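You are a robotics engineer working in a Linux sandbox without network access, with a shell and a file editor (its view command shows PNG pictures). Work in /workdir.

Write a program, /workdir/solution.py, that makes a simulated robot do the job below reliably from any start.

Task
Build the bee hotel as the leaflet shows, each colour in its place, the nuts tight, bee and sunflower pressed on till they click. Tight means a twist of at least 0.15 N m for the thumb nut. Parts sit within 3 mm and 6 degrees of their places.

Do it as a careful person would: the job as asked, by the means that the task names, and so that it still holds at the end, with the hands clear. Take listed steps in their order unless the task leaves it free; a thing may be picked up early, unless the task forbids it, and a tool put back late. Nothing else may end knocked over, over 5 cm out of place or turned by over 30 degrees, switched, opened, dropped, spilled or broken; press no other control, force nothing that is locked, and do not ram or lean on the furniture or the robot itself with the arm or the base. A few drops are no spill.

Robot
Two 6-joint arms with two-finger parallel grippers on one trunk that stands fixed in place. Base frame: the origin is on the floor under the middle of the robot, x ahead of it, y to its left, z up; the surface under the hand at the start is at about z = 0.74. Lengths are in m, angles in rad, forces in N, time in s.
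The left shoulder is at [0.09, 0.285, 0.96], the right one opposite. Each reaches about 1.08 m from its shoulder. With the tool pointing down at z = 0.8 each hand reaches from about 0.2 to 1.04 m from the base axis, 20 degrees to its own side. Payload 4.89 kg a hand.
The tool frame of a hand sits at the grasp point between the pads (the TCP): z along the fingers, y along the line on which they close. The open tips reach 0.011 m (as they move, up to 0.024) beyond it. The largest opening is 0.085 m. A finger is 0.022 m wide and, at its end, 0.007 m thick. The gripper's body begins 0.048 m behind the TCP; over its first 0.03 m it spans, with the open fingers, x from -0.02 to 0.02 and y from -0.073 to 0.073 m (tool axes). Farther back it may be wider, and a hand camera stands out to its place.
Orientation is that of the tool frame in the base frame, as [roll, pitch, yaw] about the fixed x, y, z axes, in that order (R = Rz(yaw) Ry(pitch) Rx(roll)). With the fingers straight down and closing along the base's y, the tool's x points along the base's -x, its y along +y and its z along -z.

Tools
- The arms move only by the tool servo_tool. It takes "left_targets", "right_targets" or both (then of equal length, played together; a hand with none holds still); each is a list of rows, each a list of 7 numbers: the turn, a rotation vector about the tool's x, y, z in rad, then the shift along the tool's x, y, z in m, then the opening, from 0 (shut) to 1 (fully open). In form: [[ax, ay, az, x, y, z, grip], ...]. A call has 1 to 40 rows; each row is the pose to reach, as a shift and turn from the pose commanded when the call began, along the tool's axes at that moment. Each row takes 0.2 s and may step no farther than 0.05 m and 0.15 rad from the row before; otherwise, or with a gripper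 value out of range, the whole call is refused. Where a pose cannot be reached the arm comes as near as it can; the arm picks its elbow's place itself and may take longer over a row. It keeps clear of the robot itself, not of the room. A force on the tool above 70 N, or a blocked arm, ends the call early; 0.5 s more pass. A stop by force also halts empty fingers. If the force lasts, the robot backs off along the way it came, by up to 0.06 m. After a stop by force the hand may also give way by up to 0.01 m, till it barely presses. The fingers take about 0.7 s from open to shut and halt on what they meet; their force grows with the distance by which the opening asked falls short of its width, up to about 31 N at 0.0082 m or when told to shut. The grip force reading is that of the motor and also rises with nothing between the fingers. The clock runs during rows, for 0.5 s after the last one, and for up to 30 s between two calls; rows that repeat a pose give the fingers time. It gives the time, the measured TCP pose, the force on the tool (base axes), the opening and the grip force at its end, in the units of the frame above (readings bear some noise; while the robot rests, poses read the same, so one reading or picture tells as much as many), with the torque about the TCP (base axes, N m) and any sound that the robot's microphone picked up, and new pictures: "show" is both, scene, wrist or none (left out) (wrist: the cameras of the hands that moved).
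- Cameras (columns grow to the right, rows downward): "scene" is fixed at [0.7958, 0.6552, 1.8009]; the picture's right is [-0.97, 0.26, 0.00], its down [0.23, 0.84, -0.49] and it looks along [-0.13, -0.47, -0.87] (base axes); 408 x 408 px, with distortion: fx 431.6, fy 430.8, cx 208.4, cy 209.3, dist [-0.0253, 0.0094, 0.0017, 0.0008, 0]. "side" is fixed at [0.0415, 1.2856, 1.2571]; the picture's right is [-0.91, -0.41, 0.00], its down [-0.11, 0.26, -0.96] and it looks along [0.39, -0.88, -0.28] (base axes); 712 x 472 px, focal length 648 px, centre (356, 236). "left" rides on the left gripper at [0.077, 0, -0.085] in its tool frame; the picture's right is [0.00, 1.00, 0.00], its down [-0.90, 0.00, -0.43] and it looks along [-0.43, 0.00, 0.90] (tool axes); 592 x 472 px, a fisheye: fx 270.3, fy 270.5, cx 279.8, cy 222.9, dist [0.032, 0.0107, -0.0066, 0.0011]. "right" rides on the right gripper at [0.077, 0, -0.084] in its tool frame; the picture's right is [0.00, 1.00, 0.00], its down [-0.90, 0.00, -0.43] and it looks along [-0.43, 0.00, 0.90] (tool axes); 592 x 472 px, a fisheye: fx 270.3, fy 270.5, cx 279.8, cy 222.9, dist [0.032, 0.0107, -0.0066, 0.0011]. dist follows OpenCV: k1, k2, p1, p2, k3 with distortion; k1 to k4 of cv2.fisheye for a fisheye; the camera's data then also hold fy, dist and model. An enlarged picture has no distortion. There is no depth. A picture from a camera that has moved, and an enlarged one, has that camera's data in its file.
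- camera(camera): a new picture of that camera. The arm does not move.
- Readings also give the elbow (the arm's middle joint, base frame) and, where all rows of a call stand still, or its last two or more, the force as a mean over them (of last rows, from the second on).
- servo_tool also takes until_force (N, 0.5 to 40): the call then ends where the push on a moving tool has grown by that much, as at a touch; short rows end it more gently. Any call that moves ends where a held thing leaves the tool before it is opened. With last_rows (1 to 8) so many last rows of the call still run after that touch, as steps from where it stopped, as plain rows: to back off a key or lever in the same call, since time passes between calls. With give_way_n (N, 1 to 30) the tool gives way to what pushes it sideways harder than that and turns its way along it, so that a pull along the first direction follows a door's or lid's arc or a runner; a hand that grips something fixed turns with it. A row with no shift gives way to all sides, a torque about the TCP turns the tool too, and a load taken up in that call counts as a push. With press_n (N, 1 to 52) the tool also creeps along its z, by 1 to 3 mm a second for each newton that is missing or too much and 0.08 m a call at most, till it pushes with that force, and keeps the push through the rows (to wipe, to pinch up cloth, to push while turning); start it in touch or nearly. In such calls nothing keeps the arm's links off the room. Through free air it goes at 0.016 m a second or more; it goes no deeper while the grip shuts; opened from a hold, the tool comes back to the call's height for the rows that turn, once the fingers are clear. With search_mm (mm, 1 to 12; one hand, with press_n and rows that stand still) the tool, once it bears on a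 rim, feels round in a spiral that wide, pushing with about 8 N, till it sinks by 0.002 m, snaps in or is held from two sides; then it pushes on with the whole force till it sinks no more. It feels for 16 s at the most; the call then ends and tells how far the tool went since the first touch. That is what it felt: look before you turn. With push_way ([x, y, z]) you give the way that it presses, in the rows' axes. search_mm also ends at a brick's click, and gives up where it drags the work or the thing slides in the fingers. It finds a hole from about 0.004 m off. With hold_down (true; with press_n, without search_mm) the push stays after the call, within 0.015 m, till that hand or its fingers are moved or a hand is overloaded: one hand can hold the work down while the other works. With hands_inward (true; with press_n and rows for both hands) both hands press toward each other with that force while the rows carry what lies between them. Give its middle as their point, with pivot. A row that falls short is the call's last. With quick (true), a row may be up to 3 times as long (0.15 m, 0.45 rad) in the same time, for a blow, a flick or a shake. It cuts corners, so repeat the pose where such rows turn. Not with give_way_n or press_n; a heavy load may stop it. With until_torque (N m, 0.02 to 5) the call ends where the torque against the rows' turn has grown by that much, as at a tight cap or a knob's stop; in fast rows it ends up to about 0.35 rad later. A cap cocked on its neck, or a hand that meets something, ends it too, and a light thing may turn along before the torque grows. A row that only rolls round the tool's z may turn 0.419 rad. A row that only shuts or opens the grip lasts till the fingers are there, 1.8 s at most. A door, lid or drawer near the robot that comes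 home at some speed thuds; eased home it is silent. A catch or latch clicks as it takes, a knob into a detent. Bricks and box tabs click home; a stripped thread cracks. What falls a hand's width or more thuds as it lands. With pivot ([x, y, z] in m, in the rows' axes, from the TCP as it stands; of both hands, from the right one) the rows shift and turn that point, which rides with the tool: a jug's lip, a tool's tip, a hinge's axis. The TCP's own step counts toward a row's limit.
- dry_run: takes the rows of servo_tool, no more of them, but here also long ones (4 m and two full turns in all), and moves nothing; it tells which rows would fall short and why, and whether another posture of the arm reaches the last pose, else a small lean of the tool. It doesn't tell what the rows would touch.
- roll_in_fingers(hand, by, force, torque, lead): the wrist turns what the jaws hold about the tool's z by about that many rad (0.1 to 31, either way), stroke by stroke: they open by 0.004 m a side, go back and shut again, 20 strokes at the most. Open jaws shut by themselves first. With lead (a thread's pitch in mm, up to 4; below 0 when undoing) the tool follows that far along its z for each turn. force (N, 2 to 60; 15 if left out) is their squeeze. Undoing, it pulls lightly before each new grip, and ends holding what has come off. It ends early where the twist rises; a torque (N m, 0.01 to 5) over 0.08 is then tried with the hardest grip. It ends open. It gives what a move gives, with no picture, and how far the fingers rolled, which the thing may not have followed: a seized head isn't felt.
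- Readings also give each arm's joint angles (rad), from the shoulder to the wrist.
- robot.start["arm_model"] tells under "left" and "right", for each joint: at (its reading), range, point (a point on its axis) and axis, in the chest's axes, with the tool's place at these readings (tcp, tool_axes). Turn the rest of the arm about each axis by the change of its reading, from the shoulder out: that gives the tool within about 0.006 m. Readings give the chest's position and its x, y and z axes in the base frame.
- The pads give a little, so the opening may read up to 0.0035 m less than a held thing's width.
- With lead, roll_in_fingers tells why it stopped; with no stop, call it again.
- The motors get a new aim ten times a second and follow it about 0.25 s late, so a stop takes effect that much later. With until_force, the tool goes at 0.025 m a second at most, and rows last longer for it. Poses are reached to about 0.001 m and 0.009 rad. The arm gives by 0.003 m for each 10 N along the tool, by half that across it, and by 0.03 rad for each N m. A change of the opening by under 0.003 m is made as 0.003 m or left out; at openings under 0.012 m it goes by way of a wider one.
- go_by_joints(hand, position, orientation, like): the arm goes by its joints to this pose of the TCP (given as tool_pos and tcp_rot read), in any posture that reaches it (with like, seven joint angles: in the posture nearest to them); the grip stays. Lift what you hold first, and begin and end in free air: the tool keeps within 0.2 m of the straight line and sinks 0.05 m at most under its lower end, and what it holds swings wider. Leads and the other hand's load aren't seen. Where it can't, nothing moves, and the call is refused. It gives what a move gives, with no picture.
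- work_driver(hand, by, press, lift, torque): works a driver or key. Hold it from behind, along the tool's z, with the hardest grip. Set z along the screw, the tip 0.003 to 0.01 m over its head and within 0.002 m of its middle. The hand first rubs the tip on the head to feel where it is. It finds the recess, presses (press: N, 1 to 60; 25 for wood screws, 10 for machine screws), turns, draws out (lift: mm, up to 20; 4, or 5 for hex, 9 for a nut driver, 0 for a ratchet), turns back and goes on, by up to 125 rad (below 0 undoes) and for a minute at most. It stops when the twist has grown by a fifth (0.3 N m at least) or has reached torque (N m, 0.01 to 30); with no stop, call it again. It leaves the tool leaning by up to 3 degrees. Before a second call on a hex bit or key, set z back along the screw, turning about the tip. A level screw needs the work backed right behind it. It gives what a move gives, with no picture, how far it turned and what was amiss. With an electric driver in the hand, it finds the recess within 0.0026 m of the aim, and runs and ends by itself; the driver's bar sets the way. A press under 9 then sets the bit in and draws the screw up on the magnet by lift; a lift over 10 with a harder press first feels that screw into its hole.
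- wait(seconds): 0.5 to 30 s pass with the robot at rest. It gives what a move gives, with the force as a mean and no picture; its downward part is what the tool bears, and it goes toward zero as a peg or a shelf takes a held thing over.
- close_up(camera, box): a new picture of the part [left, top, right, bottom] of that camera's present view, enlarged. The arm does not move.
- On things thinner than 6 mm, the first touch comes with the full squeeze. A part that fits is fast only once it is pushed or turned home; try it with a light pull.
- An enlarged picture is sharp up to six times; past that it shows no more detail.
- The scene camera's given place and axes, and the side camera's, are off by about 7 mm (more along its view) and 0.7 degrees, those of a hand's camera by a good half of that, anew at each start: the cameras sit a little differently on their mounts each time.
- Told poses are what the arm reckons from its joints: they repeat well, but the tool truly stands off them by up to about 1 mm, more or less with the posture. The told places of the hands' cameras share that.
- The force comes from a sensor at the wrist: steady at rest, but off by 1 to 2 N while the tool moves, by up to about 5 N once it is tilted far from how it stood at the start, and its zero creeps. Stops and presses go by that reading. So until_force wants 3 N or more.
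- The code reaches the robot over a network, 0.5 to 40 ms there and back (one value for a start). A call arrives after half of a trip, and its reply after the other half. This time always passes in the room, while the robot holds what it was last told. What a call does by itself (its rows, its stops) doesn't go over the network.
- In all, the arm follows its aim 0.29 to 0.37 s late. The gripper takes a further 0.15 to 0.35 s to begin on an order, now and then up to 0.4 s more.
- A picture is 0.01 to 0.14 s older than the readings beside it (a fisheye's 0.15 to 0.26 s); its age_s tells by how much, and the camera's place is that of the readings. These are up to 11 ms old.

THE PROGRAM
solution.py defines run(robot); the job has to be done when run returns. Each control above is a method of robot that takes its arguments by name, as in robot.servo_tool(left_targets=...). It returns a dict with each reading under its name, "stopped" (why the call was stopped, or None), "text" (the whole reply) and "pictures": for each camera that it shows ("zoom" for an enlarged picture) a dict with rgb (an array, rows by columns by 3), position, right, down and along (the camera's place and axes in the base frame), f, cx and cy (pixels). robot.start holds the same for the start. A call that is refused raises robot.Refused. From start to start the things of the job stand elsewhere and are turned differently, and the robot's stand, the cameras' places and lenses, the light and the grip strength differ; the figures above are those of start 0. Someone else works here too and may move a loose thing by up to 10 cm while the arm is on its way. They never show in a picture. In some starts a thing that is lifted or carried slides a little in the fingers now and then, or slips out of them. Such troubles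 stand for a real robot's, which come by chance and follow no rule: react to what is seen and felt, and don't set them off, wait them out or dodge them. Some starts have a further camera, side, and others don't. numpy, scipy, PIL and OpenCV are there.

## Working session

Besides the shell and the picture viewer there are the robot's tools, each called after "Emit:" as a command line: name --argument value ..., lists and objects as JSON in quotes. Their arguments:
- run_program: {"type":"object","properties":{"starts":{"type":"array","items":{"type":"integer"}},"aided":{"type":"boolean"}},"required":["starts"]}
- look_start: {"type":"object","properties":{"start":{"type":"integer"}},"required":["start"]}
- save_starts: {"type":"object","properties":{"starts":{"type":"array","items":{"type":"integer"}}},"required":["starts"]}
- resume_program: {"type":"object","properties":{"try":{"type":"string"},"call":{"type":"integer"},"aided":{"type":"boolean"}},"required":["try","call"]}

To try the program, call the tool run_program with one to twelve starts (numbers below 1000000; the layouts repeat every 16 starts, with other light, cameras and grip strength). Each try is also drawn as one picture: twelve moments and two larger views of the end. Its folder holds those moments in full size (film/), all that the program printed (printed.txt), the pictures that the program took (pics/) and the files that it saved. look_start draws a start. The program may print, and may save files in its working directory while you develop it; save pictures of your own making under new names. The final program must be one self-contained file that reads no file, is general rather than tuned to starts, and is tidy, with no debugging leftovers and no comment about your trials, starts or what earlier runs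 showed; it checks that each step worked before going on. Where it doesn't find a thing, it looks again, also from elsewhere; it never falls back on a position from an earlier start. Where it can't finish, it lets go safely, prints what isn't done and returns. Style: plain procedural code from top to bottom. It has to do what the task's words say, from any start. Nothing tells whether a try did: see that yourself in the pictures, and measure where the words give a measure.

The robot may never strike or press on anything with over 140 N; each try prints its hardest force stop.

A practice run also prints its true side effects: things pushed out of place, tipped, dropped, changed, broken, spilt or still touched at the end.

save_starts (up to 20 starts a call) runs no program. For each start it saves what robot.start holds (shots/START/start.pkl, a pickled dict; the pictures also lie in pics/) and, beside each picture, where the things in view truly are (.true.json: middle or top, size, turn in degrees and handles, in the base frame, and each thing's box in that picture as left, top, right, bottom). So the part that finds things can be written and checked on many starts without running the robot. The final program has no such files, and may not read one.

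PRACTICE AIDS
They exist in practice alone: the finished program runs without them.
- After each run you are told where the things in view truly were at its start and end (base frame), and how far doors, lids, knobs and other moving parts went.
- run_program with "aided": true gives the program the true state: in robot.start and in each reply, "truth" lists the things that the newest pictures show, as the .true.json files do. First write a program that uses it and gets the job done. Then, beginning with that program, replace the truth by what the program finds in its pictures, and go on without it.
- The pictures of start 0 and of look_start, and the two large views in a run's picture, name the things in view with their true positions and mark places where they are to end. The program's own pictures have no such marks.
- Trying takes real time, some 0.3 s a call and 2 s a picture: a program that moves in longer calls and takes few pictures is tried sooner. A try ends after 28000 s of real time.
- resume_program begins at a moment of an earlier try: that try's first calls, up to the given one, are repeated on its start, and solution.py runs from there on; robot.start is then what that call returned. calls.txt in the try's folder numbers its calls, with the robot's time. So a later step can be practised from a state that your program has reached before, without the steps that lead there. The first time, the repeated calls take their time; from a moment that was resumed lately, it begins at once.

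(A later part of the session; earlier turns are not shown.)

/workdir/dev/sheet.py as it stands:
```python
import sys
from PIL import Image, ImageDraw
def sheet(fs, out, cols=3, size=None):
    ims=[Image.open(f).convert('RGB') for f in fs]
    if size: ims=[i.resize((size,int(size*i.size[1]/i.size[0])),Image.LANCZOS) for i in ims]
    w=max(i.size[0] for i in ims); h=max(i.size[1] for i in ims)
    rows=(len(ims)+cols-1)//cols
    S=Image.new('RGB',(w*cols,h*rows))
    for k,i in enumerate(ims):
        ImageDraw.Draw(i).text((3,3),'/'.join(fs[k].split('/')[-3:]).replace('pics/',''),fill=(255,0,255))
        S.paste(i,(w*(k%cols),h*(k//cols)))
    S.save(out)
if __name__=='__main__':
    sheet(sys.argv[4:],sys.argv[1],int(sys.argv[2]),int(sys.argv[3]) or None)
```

View /workdir/pics/s.png

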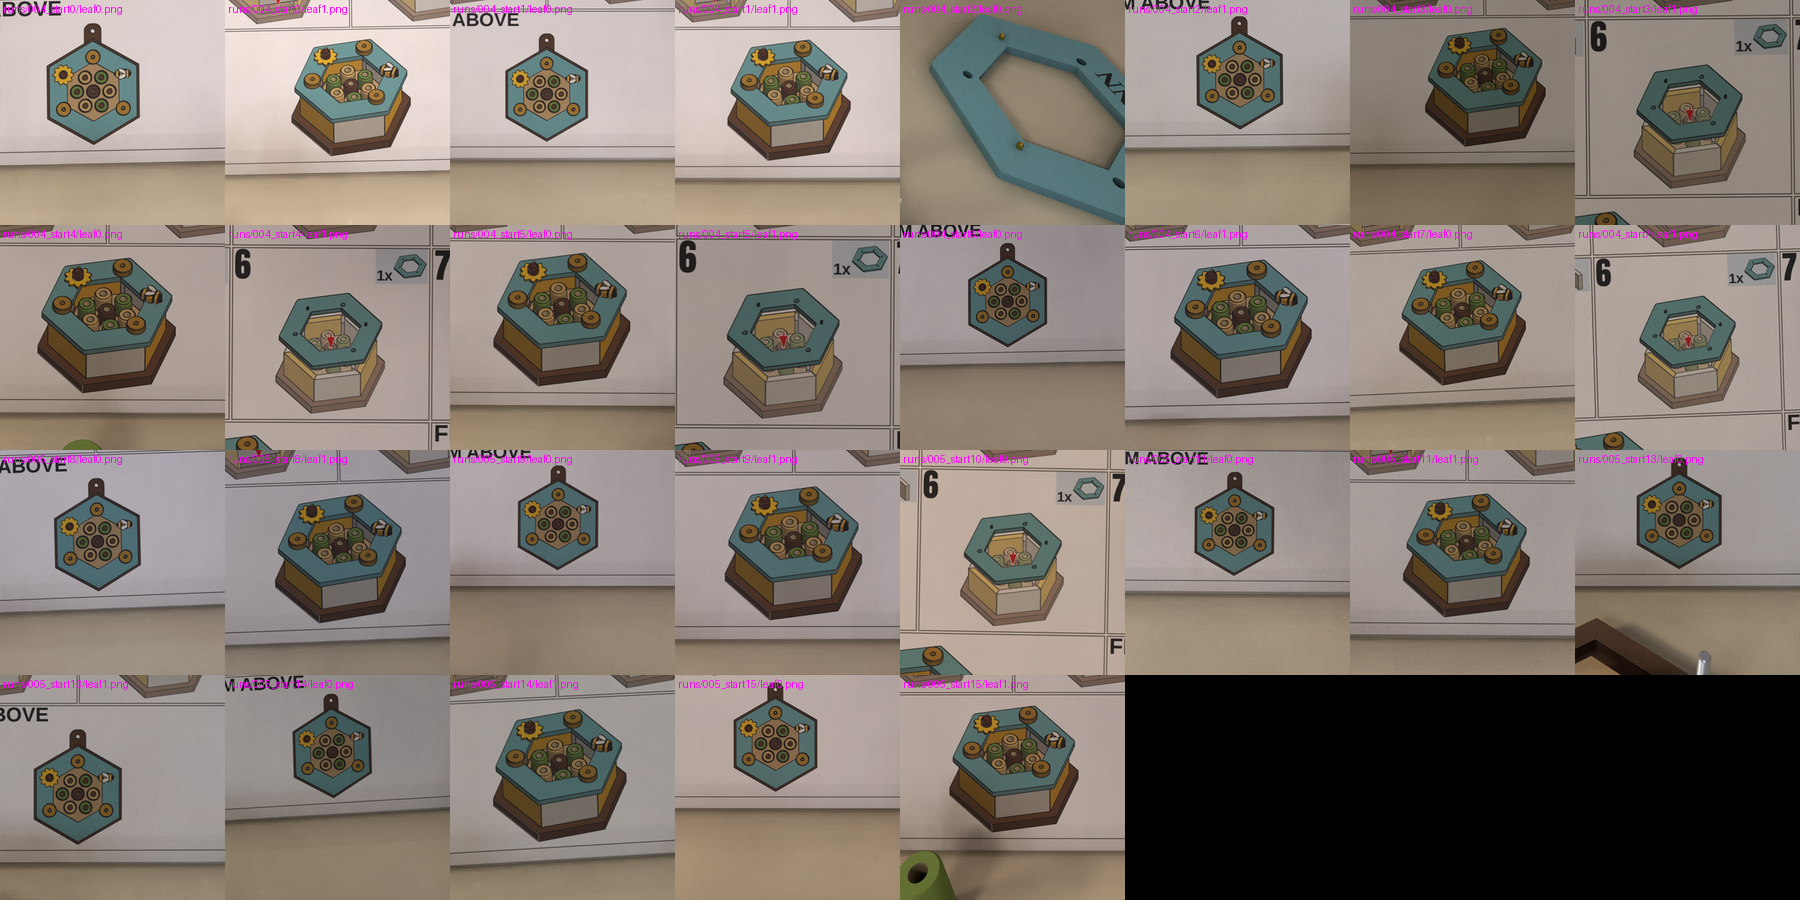

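```bash
cd /workdir
cat > dev/base.py <<'EOF'
import numpy as np, cv2, pickle
from scipy.spatial.transform import Rotation as Rot
SH = {'left': np.array([0.06, 0.42, 0.96]), 'right': np.array([0.06, -0.42, 0.96])}
S = {}
def down(yaw, pitch=0.0):
    return (Rot.from_euler('z', yaw) * Rot.from_euler('y', -pitch)).as_matrix() @ np.diag([-1., 1, -1])
def init(robot):
    S['r'] = robot.start; S['robot'] = robot; S['left'] = S['right'] = 1.0
def pose(h):
    return np.array(S['r'][h + '_tool_pos']), Rot.from_euler('xyz', S['r'][h + '_tcp_rot']).as_matrix()
def call(name, **kw):
    r = getattr(S['robot'], name)(**kw)
    if 'left_tool_pos' in r: S['r'] = r
    return r
def move(h, p=None, R=None, g=None, step=0.045, hold=2, **kw):
    p0, R0 = pose(h)
    p = p0 if p is None else np.array(p, float)
    R = R0 if R is None else R
    if g is not None: S[h] = g
    d = R0.T @ (p - p0); w = Rot.from_matrix(R0.T @ R).as_rotvec()
    n = int(max(1, np.ceil(np.linalg.norm(d) / step), np.ceil(np.linalg.norm(w) / 0.14)))
    rows = [list(w * min(k, n) / n) + list(d * min(k, n) / n) + [S[h]] for k in range(1, n + 1 + hold)]
    return call('servo_tool', **{h + '_targets': rows}, **kw)
def proj(c, P):
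    d = np.array(P) - c['position']
    x, y, z = d @ c['right'], d @ c['down'], d @ c['along']
    if c.get('model') != 'fisheye':
        return c['cx'] + c['f'] * x / z, c['cy'] + c['f'] * y / z
    r = np.hypot(x, y); t = np.arctan2(r, z); k = c['dist']
    td = t * (1 + k[0]*t**2 + k[1]*t**4 + k[2]*t**6 + k[3]*t**8)
    return c['cx'] + c['f'] * td * x / r, c['cy'] + c['fy'] * td * y / r
def view(h, P, radius, yaw, lean, dist, off=0.2):
    """camera sees P from dist, the sight line leaning from the vertical by lean"""
    R = down(yaw, lean - 0.445 + off)
    d = np.array([np.cos(yaw) * np.sin(lean), np.sin(yaw) * np.sin(lean), -np.cos(lean)])
    r = move(h, np.array(P) - dist * d - R @ np.array([0.077, 0, -0.084]), R, hold=3, show='wrist')
    c = r['pictures'][h]
    u, v = proj(c, P); half = radius / dist * 270
    z = call('close_up', camera=h, box=[int(max(0, u - half)), int(max(0, v - half)), int(u + half), int(v + half)])['pictures']['zoom']
    return dict(hand=h, wide=c, zoom=z, pose=pose(h), reading={k: v for k, v in r.items() if k != 'pictures'})
EOF
cat dev/base.py > solution.py; cat >> solution.py <<'EOF'

def run(robot):
    init(robot)
    D = {}
    def rec(name, *a, **k):
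        v = view(*a, **k); D.setdefault(name, []).append(v)
    # gripper pictures
    side = robot.start['pictures']['side']
    P = np.array([0.42, 0.55, 1.04])
    d = P - side['position']; yaw = np.arctan2(d[1], d[0]); el = np.arctan2(-d[2], np.hypot(d[0], d[1]))
    for spin, gs in ((0, (1.0, 0.5, 0.25, 0.0)), (np.pi / 2, (0.0,)), (np.pi * 0.99, (0.0,))):
        R = down(yaw, -el) @ Rot.from_euler('z', -spin).as_matrix()
        for g in gs:
            r = move('left', P, R, g=g, hold=7)
            u, v = proj(side, P + [0, 0, 0.075])
            z = call('close_up', camera='side', box=[int(u - 90), int(v - 90), int(u + 90), int(v + 90)])['pictures']['zoom']
            w = call('camera', camera='left')['pictures']['left']
            D.setdefault('grip', []).append(dict(zoom=z, wide=w, pose=pose('left'), w=r['left_grip_width']))
    move('left', [0.5, 0.6, 1.1], down(0), g=1.0)
    B = [0.478, -0.015, 0.775]
    for yaw, lean, dist in ((0, 0, 0.27), (1.5, 0.1, 0.27), (2.9, 0.0, 0.24), (1.5, 0.6, 0.27), (0.3, 0.6, 0.27), (-1.0, 0.5, 0.27), (-2.2, 0.2, 0.27), (-1, 0, 0.4), (0, 0.3, 0.22)):
        rec('board', 'right', B, 0.115, yaw, lean, dist)
    move('right', [0.6, -0.1, 1.0], down(0))
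    for name, P, rad in (('flower', [0.648, -0.075, 0.748], 0.03), ('cane', [0.739, -0.07, 0.77], 0.045), ('rack', [0.639, -0.185, 0.78], 0.08), ('bee', [0.69, -0.375, 0.748], 0.05), ('rim', [0.889, -0.457, 0.748], 0.11)):
        for yaw, lean, dist in ((0, 0.0, 0.26), (0, 0.8, 0.33), (1.4, 0.5, 0.28), (-1.4, 0.6, 0.3)):
            if name == 'rim' and yaw: lean = 0.35
            rec(name, 'right', P, rad, yaw, lean, dist)
        move('right', [0.7, -0.2, 1.05], down(0))
    for yaw, lean, dist in ((0, 0.0, 0.26), (0.7, 0.9, 0.33), (1.4, 0.5, 0.28), (0, 0.9, 0.36)):
        rec('nut', 'right', [0.806, 0.11, 0.747], 0.03, yaw, lean, dist)
    pickle.dump(D, open('geo.pkl', 'wb'))
EOF
```

```text
(no output)
```

Emit:
run_program --starts '[0]' --aided true

```text
start 0: the program ran to its end; ended at 149 s after 91 calls; force stops 0; side effects: none; picture: runs/006_start0/film.png
truly, at the start (base frame, m): hexagon back board middle [0.478, -0.015, 0.785], turned 99.0 degrees; brown bamboo cane middle [0.801, 0.171, 0.767], turned 94.0 degrees; beige bamboo cane middle [0.724, 0.496, 0.767], turned 24.0 degrees; green bamboo cane middle [0.839, 0.285, 0.767], turned -66.0 degrees; beige bamboo cane middle [0.705, 0.413, 0.767], turned 133.0 degrees; green bamboo cane middle [0.452, 0.12, 0.767], turned -70.0 degrees; beige bamboo cane middle [0.739, -0.07, 0.767], turned -67.0 degrees; green bamboo cane middle [0.647, 0.432, 0.767], turned 101.0 degrees; yellow wall slat middle [0.616, 0.15, 0.781], turned -90.0 degrees; yellow wall slat middle [0.658, 0.15, 0.781], turned -90.0 degrees; yellow wall slat middle [0.7, 0.15, 0.781], turned -90.0 degrees; white wall slat middle [0.598, -0.182, 0.781], turned -95.0 degrees; white wall slat middle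 [0.639, -0.185, 0.781], turned -95.0 degrees; white wall slat middle [0.681, -0.188, 0.781], turned -95.0 degrees; hexagon rim middle [0.889, -0.457, 0.747], turned -28.0 degrees; thumb nut middle [0.806, 0.11, 0.747], turned -76.0 degrees
truly, at the end (base frame, m): hexagon back board middle [0.478, -0.015, 0.785], turned 99.0 degrees; brown bamboo cane middle [0.801, 0.171, 0.767], turned 94.0 degrees; beige bamboo cane middle [0.724, 0.496, 0.767], turned 24.0 degrees; green bamboo cane middle [0.839, 0.285, 0.767], turned -66.0 degrees; beige bamboo cane middle [0.705, 0.413, 0.767], turned 133.0 degrees; green bamboo cane middle [0.452, 0.12, 0.767], turned -70.0 degrees; beige bamboo cane middle [0.739, -0.07, 0.767], turned -67.0 degrees; green bamboo cane middle [0.647, 0.432, 0.767], turned 101.0 degrees; yellow wall slat middle [0.616, 0.15, 0.781], turned -90.0 degrees; yellow wall slat middle [0.658, 0.15, 0.781], turned -90.0 degrees; yellow wall slat middle [0.7, 0.15, 0.781], turned -90.0 degrees; white wall slat middle [0.598, -0.182, 0.781], turned -95.0 degrees; white wall slat middle [0.639, -0.185, 0.781], turned -95.0 degrees; white wall slat middle [0.681, -0.188, 0.781], turned -95.0 degrees; hexagon rim middle [0.889, -0.457, 0.747], turned -28.0 degrees; thumb nut middle [0.806, 0.11, 0.747], turned -76.0 degrees
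```

```bash
cd /workdir; python3 - <<'EOF'
import pickle, numpy as np, cv2, sys
sys.path.insert(0,'dev')
from base import *
D=pickle.load(open('runs/006_start0/geo.pkl','rb'))
ims=[]
for k,g in enumerate(D['grip']):
    im=np.ascontiguousarray(g['zoom']['rgb'][...,::-1]); p,R=g['pose']
    ax=1 if k<4 else 0
    for a in np.arange(-0.10,0.101,0.02):
        for b in np.arange(-0.2,0.041,0.02):
            u,v=proj(g['zoom'],p+R[:,ax]*a+R[:,2]*b)
            cv2.circle(im,(int(round(u)),int(round(v))),3 if abs(a)+abs(b)<1e-6 else 1,(0,0,255) if a<0.09 else (255,0,0),-1)
    print(g['w'],im.shape)
    ims.append(cv2.resize(im,(620,620),interpolation=cv2.INTER_AREA))
cv2.imwrite('pics/s.png',np.vstack([np.hstack(ims[:3]),np.hstack(ims[3:])]))
ims=[]
for n in ('board','flower','cane','rack','bee','rim','nut'):
    for v in D[n]:
        ims.append(cv2.resize(v['zoom']['rgb'][...,::-1],(260,260),interpolation=cv2.INTER_AREA))
    print(n,[(t['name'],t['centre'],t['size'],t['yaw']) for v in D[n][:2] for t in v['reading'].get('truth',[]) if not any(w in t['name'] for w in('cane','slat','board','rim'))])
while len(ims)%7: ims.append(ims[0]*0)
cv2.imwrite('pics/s2.png',np.vstack([np.hstack(ims[i:i+7]) for i in range(0,len(ims),7)]))
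EOF
```

```text
0.0851 (472, 712, 3)
0.0425 (472, 712, 3)
0.0212 (472, 712, 3)
0.0 (472, 712, 3)
0.0 (472, 712, 3)
0.0 (472, 712, 3)
board [('thumb nut', [0.806, 0.11, 0.747], [0.026, 0.026, 0.014], -76.0), ('thumb nut', [0.806, 0.11, 0.747], [0.026, 0.026, 0.014], -76.0)]
flower [('thumb nut', [0.806, 0.11, 0.747], [0.026, 0.026, 0.014], -76.0), ('thumb nut', [0.806, 0.11, 0.747], [0.026, 0.026, 0.014], -76.0)]
cane [('thumb nut', [0.806, 0.11, 0.747], [0.026, 0.026, 0.014], -76.0), ('thumb nut', [0.806, 0.11, 0.747], [0.026, 0.026, 0.014], -76.0)]
rack [('thumb nut', [0.806, 0.11, 0.747], [0.026, 0.026, 0.014], -76.0), ('thumb nut', [0.806, 0.11, 0.747], [0.026, 0.026, 0.014], -76.0)]
bee [('thumb nut', [0.806, 0.11, 0.747], [0.026, 0.026, 0.014], -76.0), ('thumb nut', [0.806, 0.11, 0.747], [0.026, 0.026, 0.014], -76.0)]
rim [('thumb nut', [0.806, 0.11, 0.747], [0.026, 0.026, 0.014], -76.0), ('thumb nut', [0.806, 0.11, 0.747], [0.026, 0.026, 0.014], -76.0)]
nut [('thumb nut', [0.806, 0.11, 0.747], [0.026, 0.026, 0.014], -76.0), ('thumb nut', [0.806, 0.11, 0.747], [0.026, 0.026, 0.014], -76.0)]
```

View /workdir/pics/s.png

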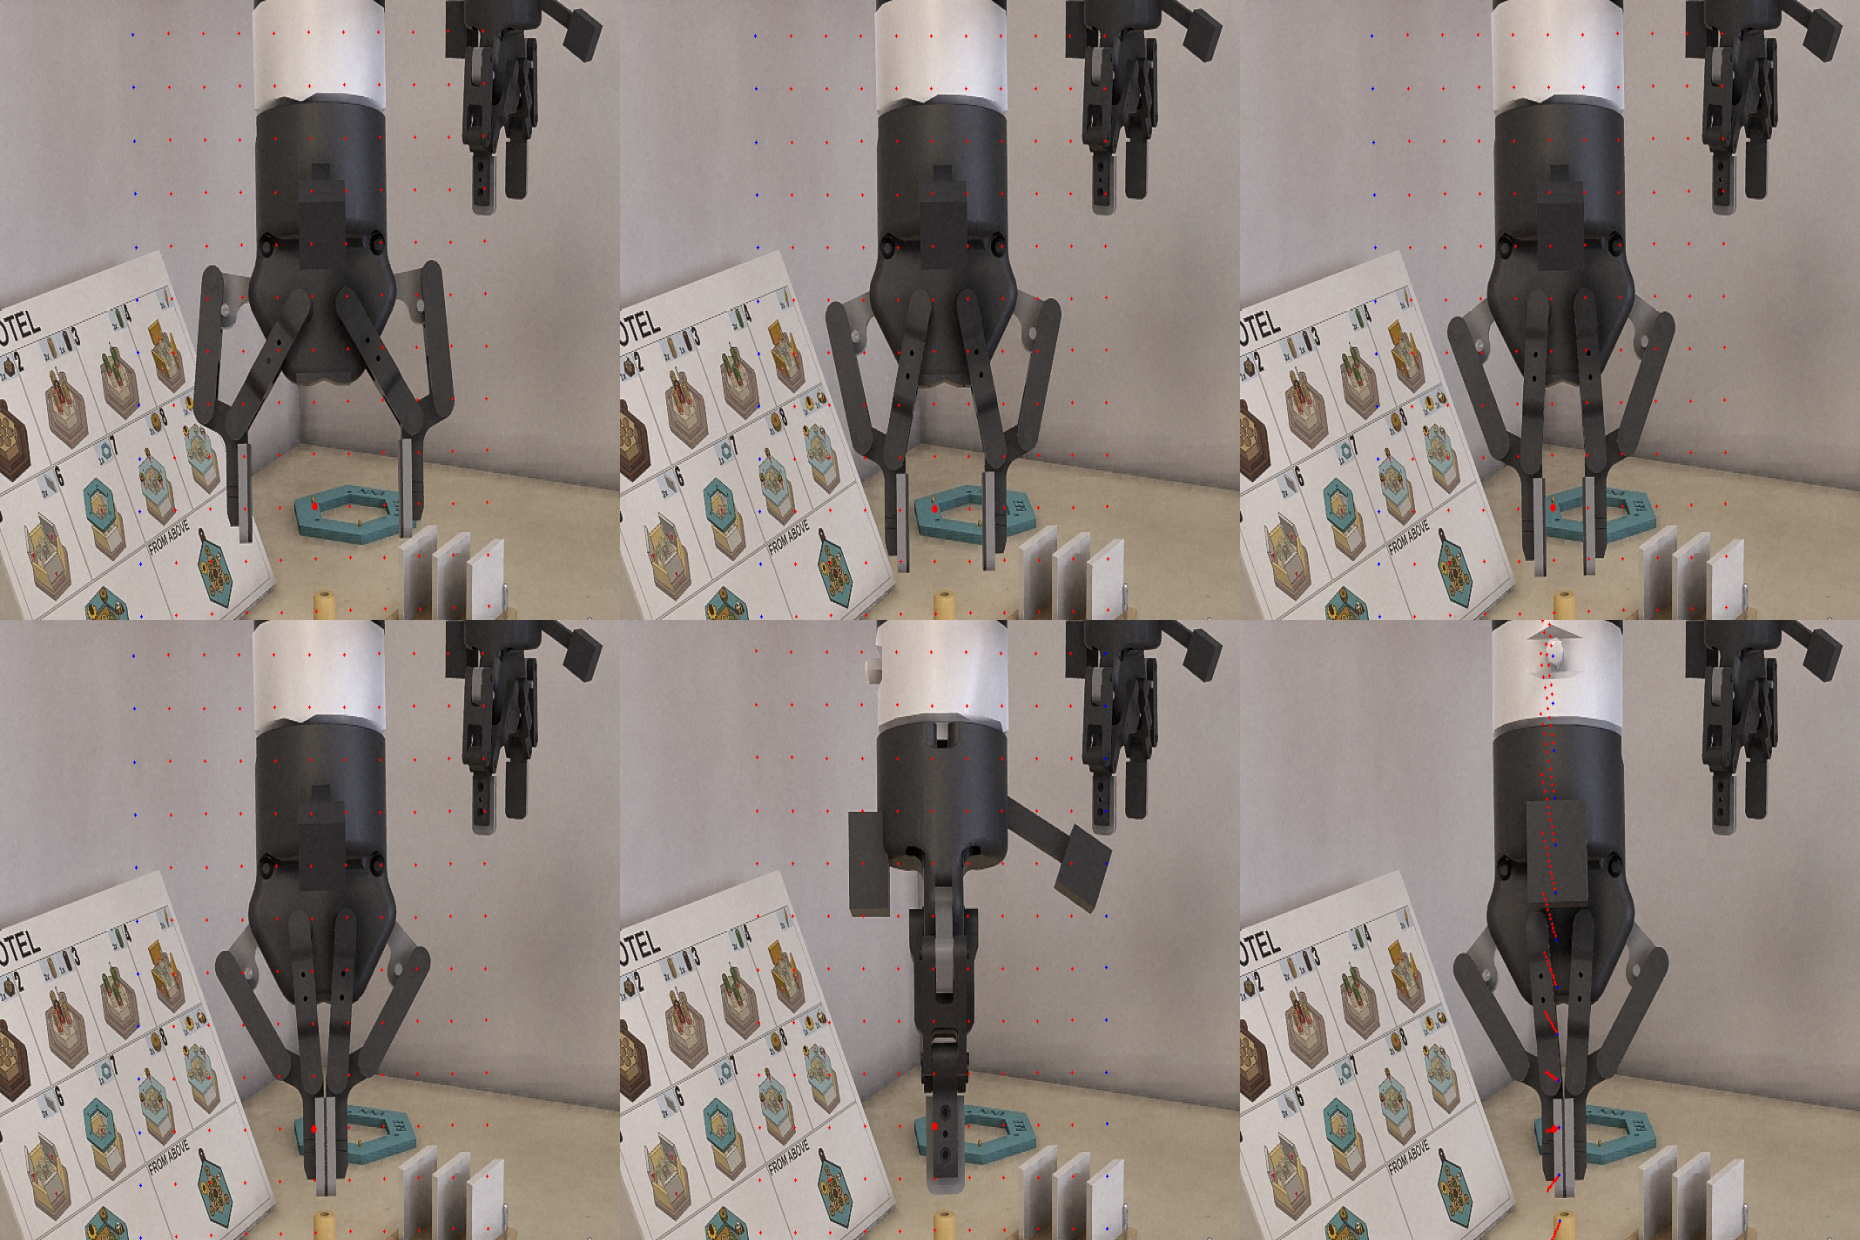

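View /workdir/pics/s2.png

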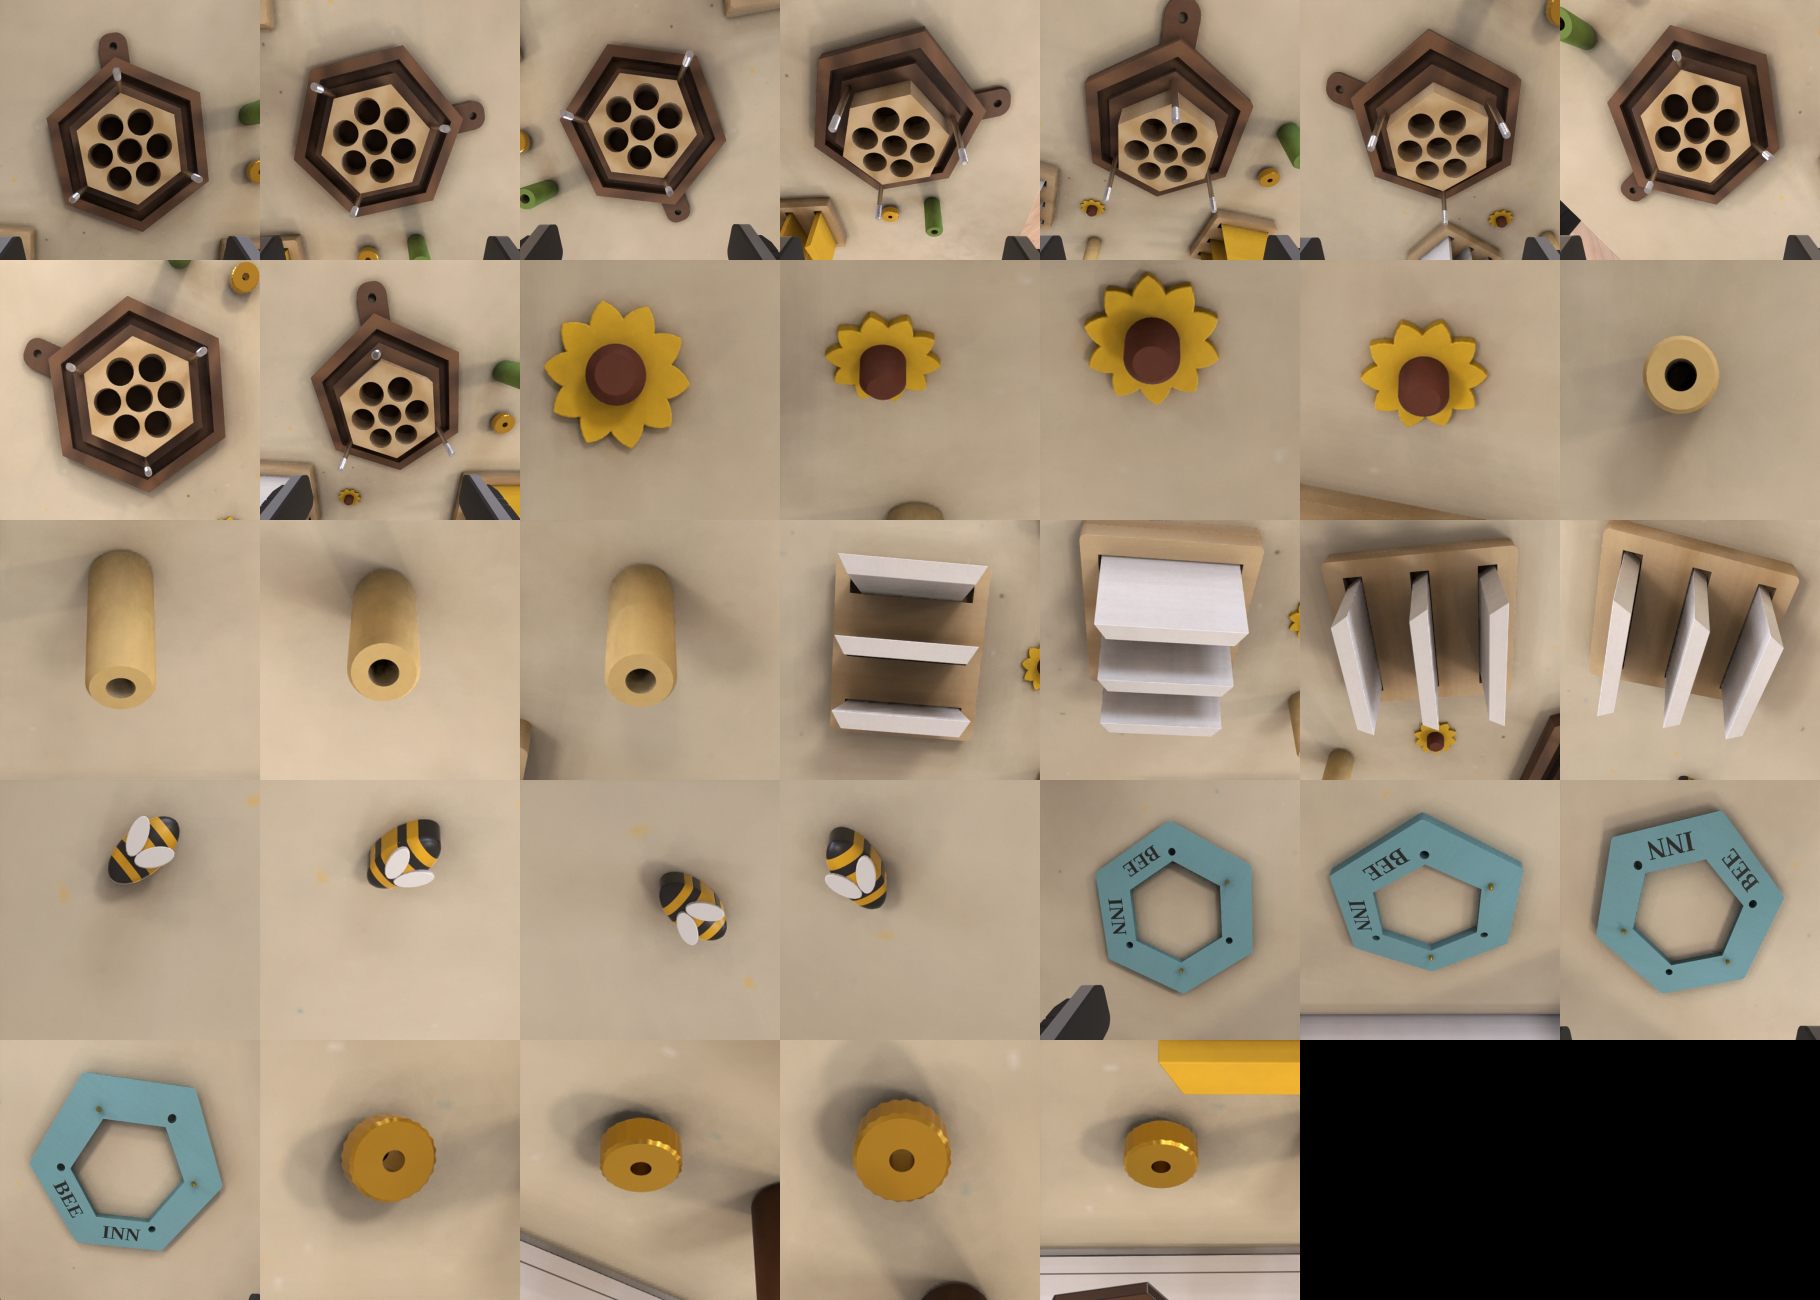

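```bash
cd /workdir
cat > dev/meas.py <<'EOF'
import numpy as np, cv2, pickle
from scipy.spatial.transform import Rotation as Rot
from scipy.optimize import least_squares
from scipy.ndimage import map_coordinates
def cam_of(c, cal):
    A = np.stack([c['right'], c['down'], c['along']], 1); u,_,vt=np.linalg.svd(A); A=u@vt
    return c['position'] + A @ cal[3:6], A @ Rot.from_rotvec(cal[:3]).as_matrix()
def proj(c, cal, P):
    o, A = cam_of(c, cal); q = (P - o) @ A
    if c.get('model') != 'fisheye':
        return q[:, :2] / q[:, 2:] * c['f'] + [c['cx'], c['cy']]
    r = np.hypot(q[:,0], q[:,1]); t = np.arctan2(r, q[:,2]); k = c['dist']
    td = t * (1 + k[0]*t**2 + k[1]*t**4 + k[2]*t**6 + k[3]*t**8)
    return q[:, :2] * (td / r)[:, None] * [c['f'], c['fy']] + [c['cx'], c['cy']]
def circle(x, y, z, r, n=36):
    a = (np.arange(n) + .5) * 2 * np.pi / n
    return np.c_[x + r * np.cos(a), y + r * np.sin(a), np.full(n, z)], np.c_[-np.sin(a), np.cos(a), 0 * a]
def poly(V, z, n=10):
    V = np.array(V); P = []; T = []
    for a, b in zip(V, np.roll(V, -1, 0)):
        for t in np.linspace(0.12, 0.88, n):
            P.append([*(a + t * (b - a)), z]); T.append([*((b - a) / np.linalg.norm(b - a)), 0])
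    return np.array(P), np.array(T)
def hexa(ap): 
    a = np.radians(30 + 60 * np.arange(6)); return np.c_[np.cos(a), np.sin(a)] * ap / np.cos(np.pi / 6)
def place(L, x, y, yaw, z=0.74):
    R = Rot.from_euler('z', yaw).as_matrix()
    return np.vstack([l[0] for l in L]) @ R.T + [x, y, z], np.vstack([l[1] for l in L]) @ R.T
def find(c, uv, nrm, w):
    if 'f32' not in c: c['f32'] = cv2.GaussianBlur(c['rgb'].astype(np.float32), (0, 0), 0.8)
    s = np.arange(-w - 1, w + 1.01, 0.5)
    X = uv[:, None] + nrm[:, None] * s[None, :, None]
    pr = np.stack([map_coordinates(c['f32'][..., k], [X[..., 1], X[..., 0]], order=1, mode='nearest') for k in range(3)], -1)
    g = np.linalg.norm(pr[:, 2:] - pr[:, :-2], axis=-1); s = s[1:-1]
    pk = (g[:, 1:-1] >= g[:, 2:]) & (g[:, 1:-1] >= g[:, :-2])
    i = np.argmax(g[:, 1:-1] * pk * np.exp(-0.7 * (s[1:-1] / w) ** 2), 1) + 1; k = np.arange(len(i))
    a, b, d = g[k, i - 1], g[k, i], g[k, i + 1]
    return s[i] + 0.25 * (a - d) / np.minimum(a - 2 * b + d, -1e-6), b * pk[k, i - 1]
def fit(views, model, x0, free, wins, draw=None, minc=2.5):
    """model(par, camera position) -> P,T,(mask); par dict with 'c0'..'c5'"""
    par = dict(x0)
    cal = lambda p: np.array([p['c%d' % i] for i in range(6)])
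    for w in wins:
        obs = []
        for c in views:
            o = cam_of(c, cal(par))[0]
            P, T, m = model(par, o)
            uv = proj(c, cal(par), P); t = proj(c, cal(par), P + 1e-4 * T) - uv
            t /= np.linalg.norm(t, axis=1)[:, None]; n = np.c_[t[:, 1], -t[:, 0]]
            s, g = find(c, uv, n, w)
            ok = m & (g > minc) & (uv.min(1) > 3) & (uv.max(1) < 588)
            obs.append((c, o, ok, (uv + n * s[:, None])[ok], n[ok]))
        def res(x):
            p = dict(par); p.update(zip(free, x))
            return np.concatenate([((proj(c, cal(p), model(p, o)[0][ok]) - q) * n).sum(1) for c, o, ok, q, n in obs])
        r = least_squares(res, [par[k] for k in free], loss='cauchy', f_scale=max(0.5, w / 4), x_scale=1e-3, max_nfev=15)
        par.update(zip(free, r.x))
    print('median', np.median(abs(r.fun)).round(3), len(r.fun), {k: round(par[k] * 1000, 2) for k in free})
    i = 0; L = []
    for ob in obs:
        L.append(np.median(abs(r.fun[i:i + len(ob[3])])).round(2)); i += len(ob[3])
    print('  per view', [float(l) for l in L])
    if draw:
        ims = []
        for c, o, ok, q, n in obs:
            im = np.ascontiguousarray(c['rgb'][..., ::-1]); P, T, m = model(par, o)
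            for u in proj(c, cal(par), P[m]): cv2.circle(im, tuple(np.round(u * 16).astype(int)), 16, (255, 0, 255), -1, cv2.LINE_AA, 4)
            ims.append(im)
        ims = ims[:6]
        while len(ims) % 3: ims.append(ims[0] * 0)
        cv2.imwrite(draw, np.vstack([np.hstack(ims[i:i + 3]) for i in range(0, len(ims), 3)]))
    return par
EOF
cat > dev/m1.py <<'EOF'
from meas import *
D = pickle.load(open('../runs/006_start0/geo.pkl', 'rb'))
V = [v['zoom'] for v in D['board']]
par = {('c%d' % i): 0. for i in range(6)}
par.update(x=0.4985, y=-0.012, yaw=np.radians(99), zb=0.048, rh=0.0122, pitch=0.028)
def holes(p, o):
    L = [circle(0, 0, p['zb'], p['rh'])] + [circle(p['pitch'] * np.cos(a), p['pitch'] * np.sin(a), p['zb'], p['rh']) for a in np.radians(60 * np.arange(6))]
    P, T = place(L, p['x'], p['y'], p['yaw']); return P, T, np.ones(len(P), bool)
par.update(x=0.478+0.013*np.sin(np.radians(99)), y=-0.015-0.013*np.cos(np.radians(99)))
C = ['c%d' % i for i in range(6)]
par = fit(V, holes, par, C + ['x', 'y', 'yaw', 'zb'], [16, 12, 8])
par = fit(V, holes, par, C + ['x', 'y', 'yaw', 'zb', 'rh', 'pitch'], [8, 5, 3, 2], draw='../pics/s.png')
pickle.dump(par, open('par.pkl', 'wb'))
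EOF
cd dev; time python3 m1.py
```

```text
median 0.624 2268 {'c0': np.float64(-1.89), 'c1': np.float64(3.01), 'c2': np.float64(-1.76), 'c3': np.float64(2.57), 'c4': np.float64(2.05), 'c5': np.float64(18.05), 'x': np.float64(490.2), 'y': np.float64(-13.27), 'yaw': np.float64(1732.3), 'zb': np.float64(44.74)}
  per view [0.53, 0.59, 0.69, 0.53, 0.53, 0.58, 0.62, 0.92, 0.7]
median 0.139 2268 {'c0': np.float64(-1.72), 'c1': np.float64(3.44), 'c2': np.float64(-0.47), 'c3': np.float64(2.48), 'c4': np.float64(3.69), 'c5': np.float64(11.04), 'x': np.float64(490.57), 'y': np.float64(-13.23), 'yaw': np.float64(1731.06), 'zb': np.float64(44.94), 'rh': np.float64(12.31), 'pitch': np.float64(29.11)}
  per view [0.19, 0.13, 0.15, 0.21, 0.1, 0.13, 0.11, 0.11, 0.16]
real	0m3.921s
user	0m6.237s
sys	0m0.240s
```

```bash
cd /workdir/dev; sed -i 's/{k: round(par\[k\] \* 1000, 2) for k in free}/{k: float(round(par[k] * 1000, 2)) for k in free}/' meas.py; cat >> meas.py <<'EOF'
def hidden(P, o, V, z0, z1, x, y, yaw, z=0.74):
    """P hidden from o by convex prism V (ccw) in the given frame"""
    R = Rot.from_euler('z', yaw).as_matrix(); P = (P - [x, y, z]) @ R; o = (o - [x, y, z]) @ R
    V = np.array(V); e = np.roll(V, -1, 0) - V; n = np.c_[e[:, 1], -e[:, 0], 0 * e[:, 0]]; n /= np.linalg.norm(n, axis=1)[:, None]
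    d = np.r_[(n[:, :2] * V).sum(1), z1, -z0] - 2e-4; n = np.vstack([n, [0, 0, 1], [0, 0, -1]])
    num = d - P @ n.T; den = (o - P) @ n.T; t = num / np.where(abs(den) < 1e-12, 1e-12, den)
    return np.where(den < 0, t, 0).max(1).clip(0) < np.where(den > 0, t, 1).min(1)
def facing(P, T, o):
    return (np.c_[T[:, 1], -T[:, 0]] * (o - P)[:, :2]).sum(1) / np.linalg.norm(o - P, axis=1)
EOF
cat > m2.py <<'EOF'
from meas import *
D = pickle.load(open('../runs/006_start0/geo.pkl', 'rb'))
V = [v['zoom'] for v in D['board']]
par = pickle.load(open('par.pkl', 'rb'))
C = ['c%d' % i for i in range(6)]
par.update(ab=0.047, ao=0.082, zo=0.016, ag=0.0705, ai=0.0585, rs=0.0575, zs=0.09, rt=0.002, z0=0.0)
def board(p, o):
    a = (p['x'], p['y'], p['yaw'], 0.74 + p['z0'])
    out = []
    def add(L, f=None):
        P, T = place(L, *a); m = ~hidden(P, o, hexa(p['ab']), 0, p['zb'], *a)
        if f: m &= f(facing(P, T, o))
        out.append((P, T, m))
    add([circle(0, 0, p['zb'], p['rh'])] + [circle(p['pitch'] * np.cos(t), p['pitch'] * np.sin(t), p['zb'], p['rh']) for t in np.radians(60 * np.arange(6))])
    add([poly(hexa(p['ab']), p['zb'])], lambda f: (f < 0) | (f > 0.15))
    add([poly(hexa(p['ao']), p['zo'])], lambda f: (f < 0) | (f > 0.2))
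    add([poly(hexa(p['ao']), 0)], lambda f: f > 0.1)
    add([poly(hexa(p['ag']), p['zo'])])
    add([poly(hexa(p['ai']), p['zo'])])
    add([circle(p['rs'] * np.cos(t), p['rs'] * np.sin(t), p['zs'], p['rt'], 12) for t in np.radians([90, 210, 330])])
    return [np.concatenate(x) for x in zip(*out)]
F = C + ['x', 'y', 'yaw', 'zb', 'rh', 'pitch', 'ab', 'zo', 'ag', 'ai', 'z0']
par = fit(V, board, par, F, [8, 6, 4, 3])
par = fit(V, board, par, F + ['rs', 'zs'], [10, 6, 4, 3, 2], draw='../pics/s.png')
pickle.dump(par, open('par2.pkl', 'wb'))
EOF
python3 m2.py
```

```text
median 0.155 4580 {'c0': -1.51, 'c1': 2.84, 'c2': 2.31, 'c3': 2.46, 'c4': 3.62, 'c5': 11.64, 'x': 490.54, 'y': -13.29, 'yaw': 1728.26, 'zb': 45.99, 'rh': 12.28, 'pitch': 29.04, 'ab': 47.04, 'zo': 15.9, 'ag': 70.83, 'ai': 60.08, 'z0': -1.07}
  per view [0.22, 0.14, 0.13, 0.24, 0.11, 0.15, 0.11, 0.14, 0.17]
median 0.15 4530 {'c0': -1.59, 'c1': 2.77, 'c2': 2.57, 'c3': 2.47, 'c4': 3.61, 'c5': 11.6, 'x': 490.55, 'y': -13.29, 'yaw': 1727.97, 'zb': 46.04, 'rh': 12.29, 'pitch': 29.05, 'ab': 47.05, 'zo': 15.97, 'ag': 70.84, 'ai': 60.09, 'z0': -1.13, 'rs': 56.6, 'zs': 90.39}
  per view [0.21, 0.13, 0.13, 0.23, 0.11, 0.14, 0.11, 0.14, 0.18]
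```

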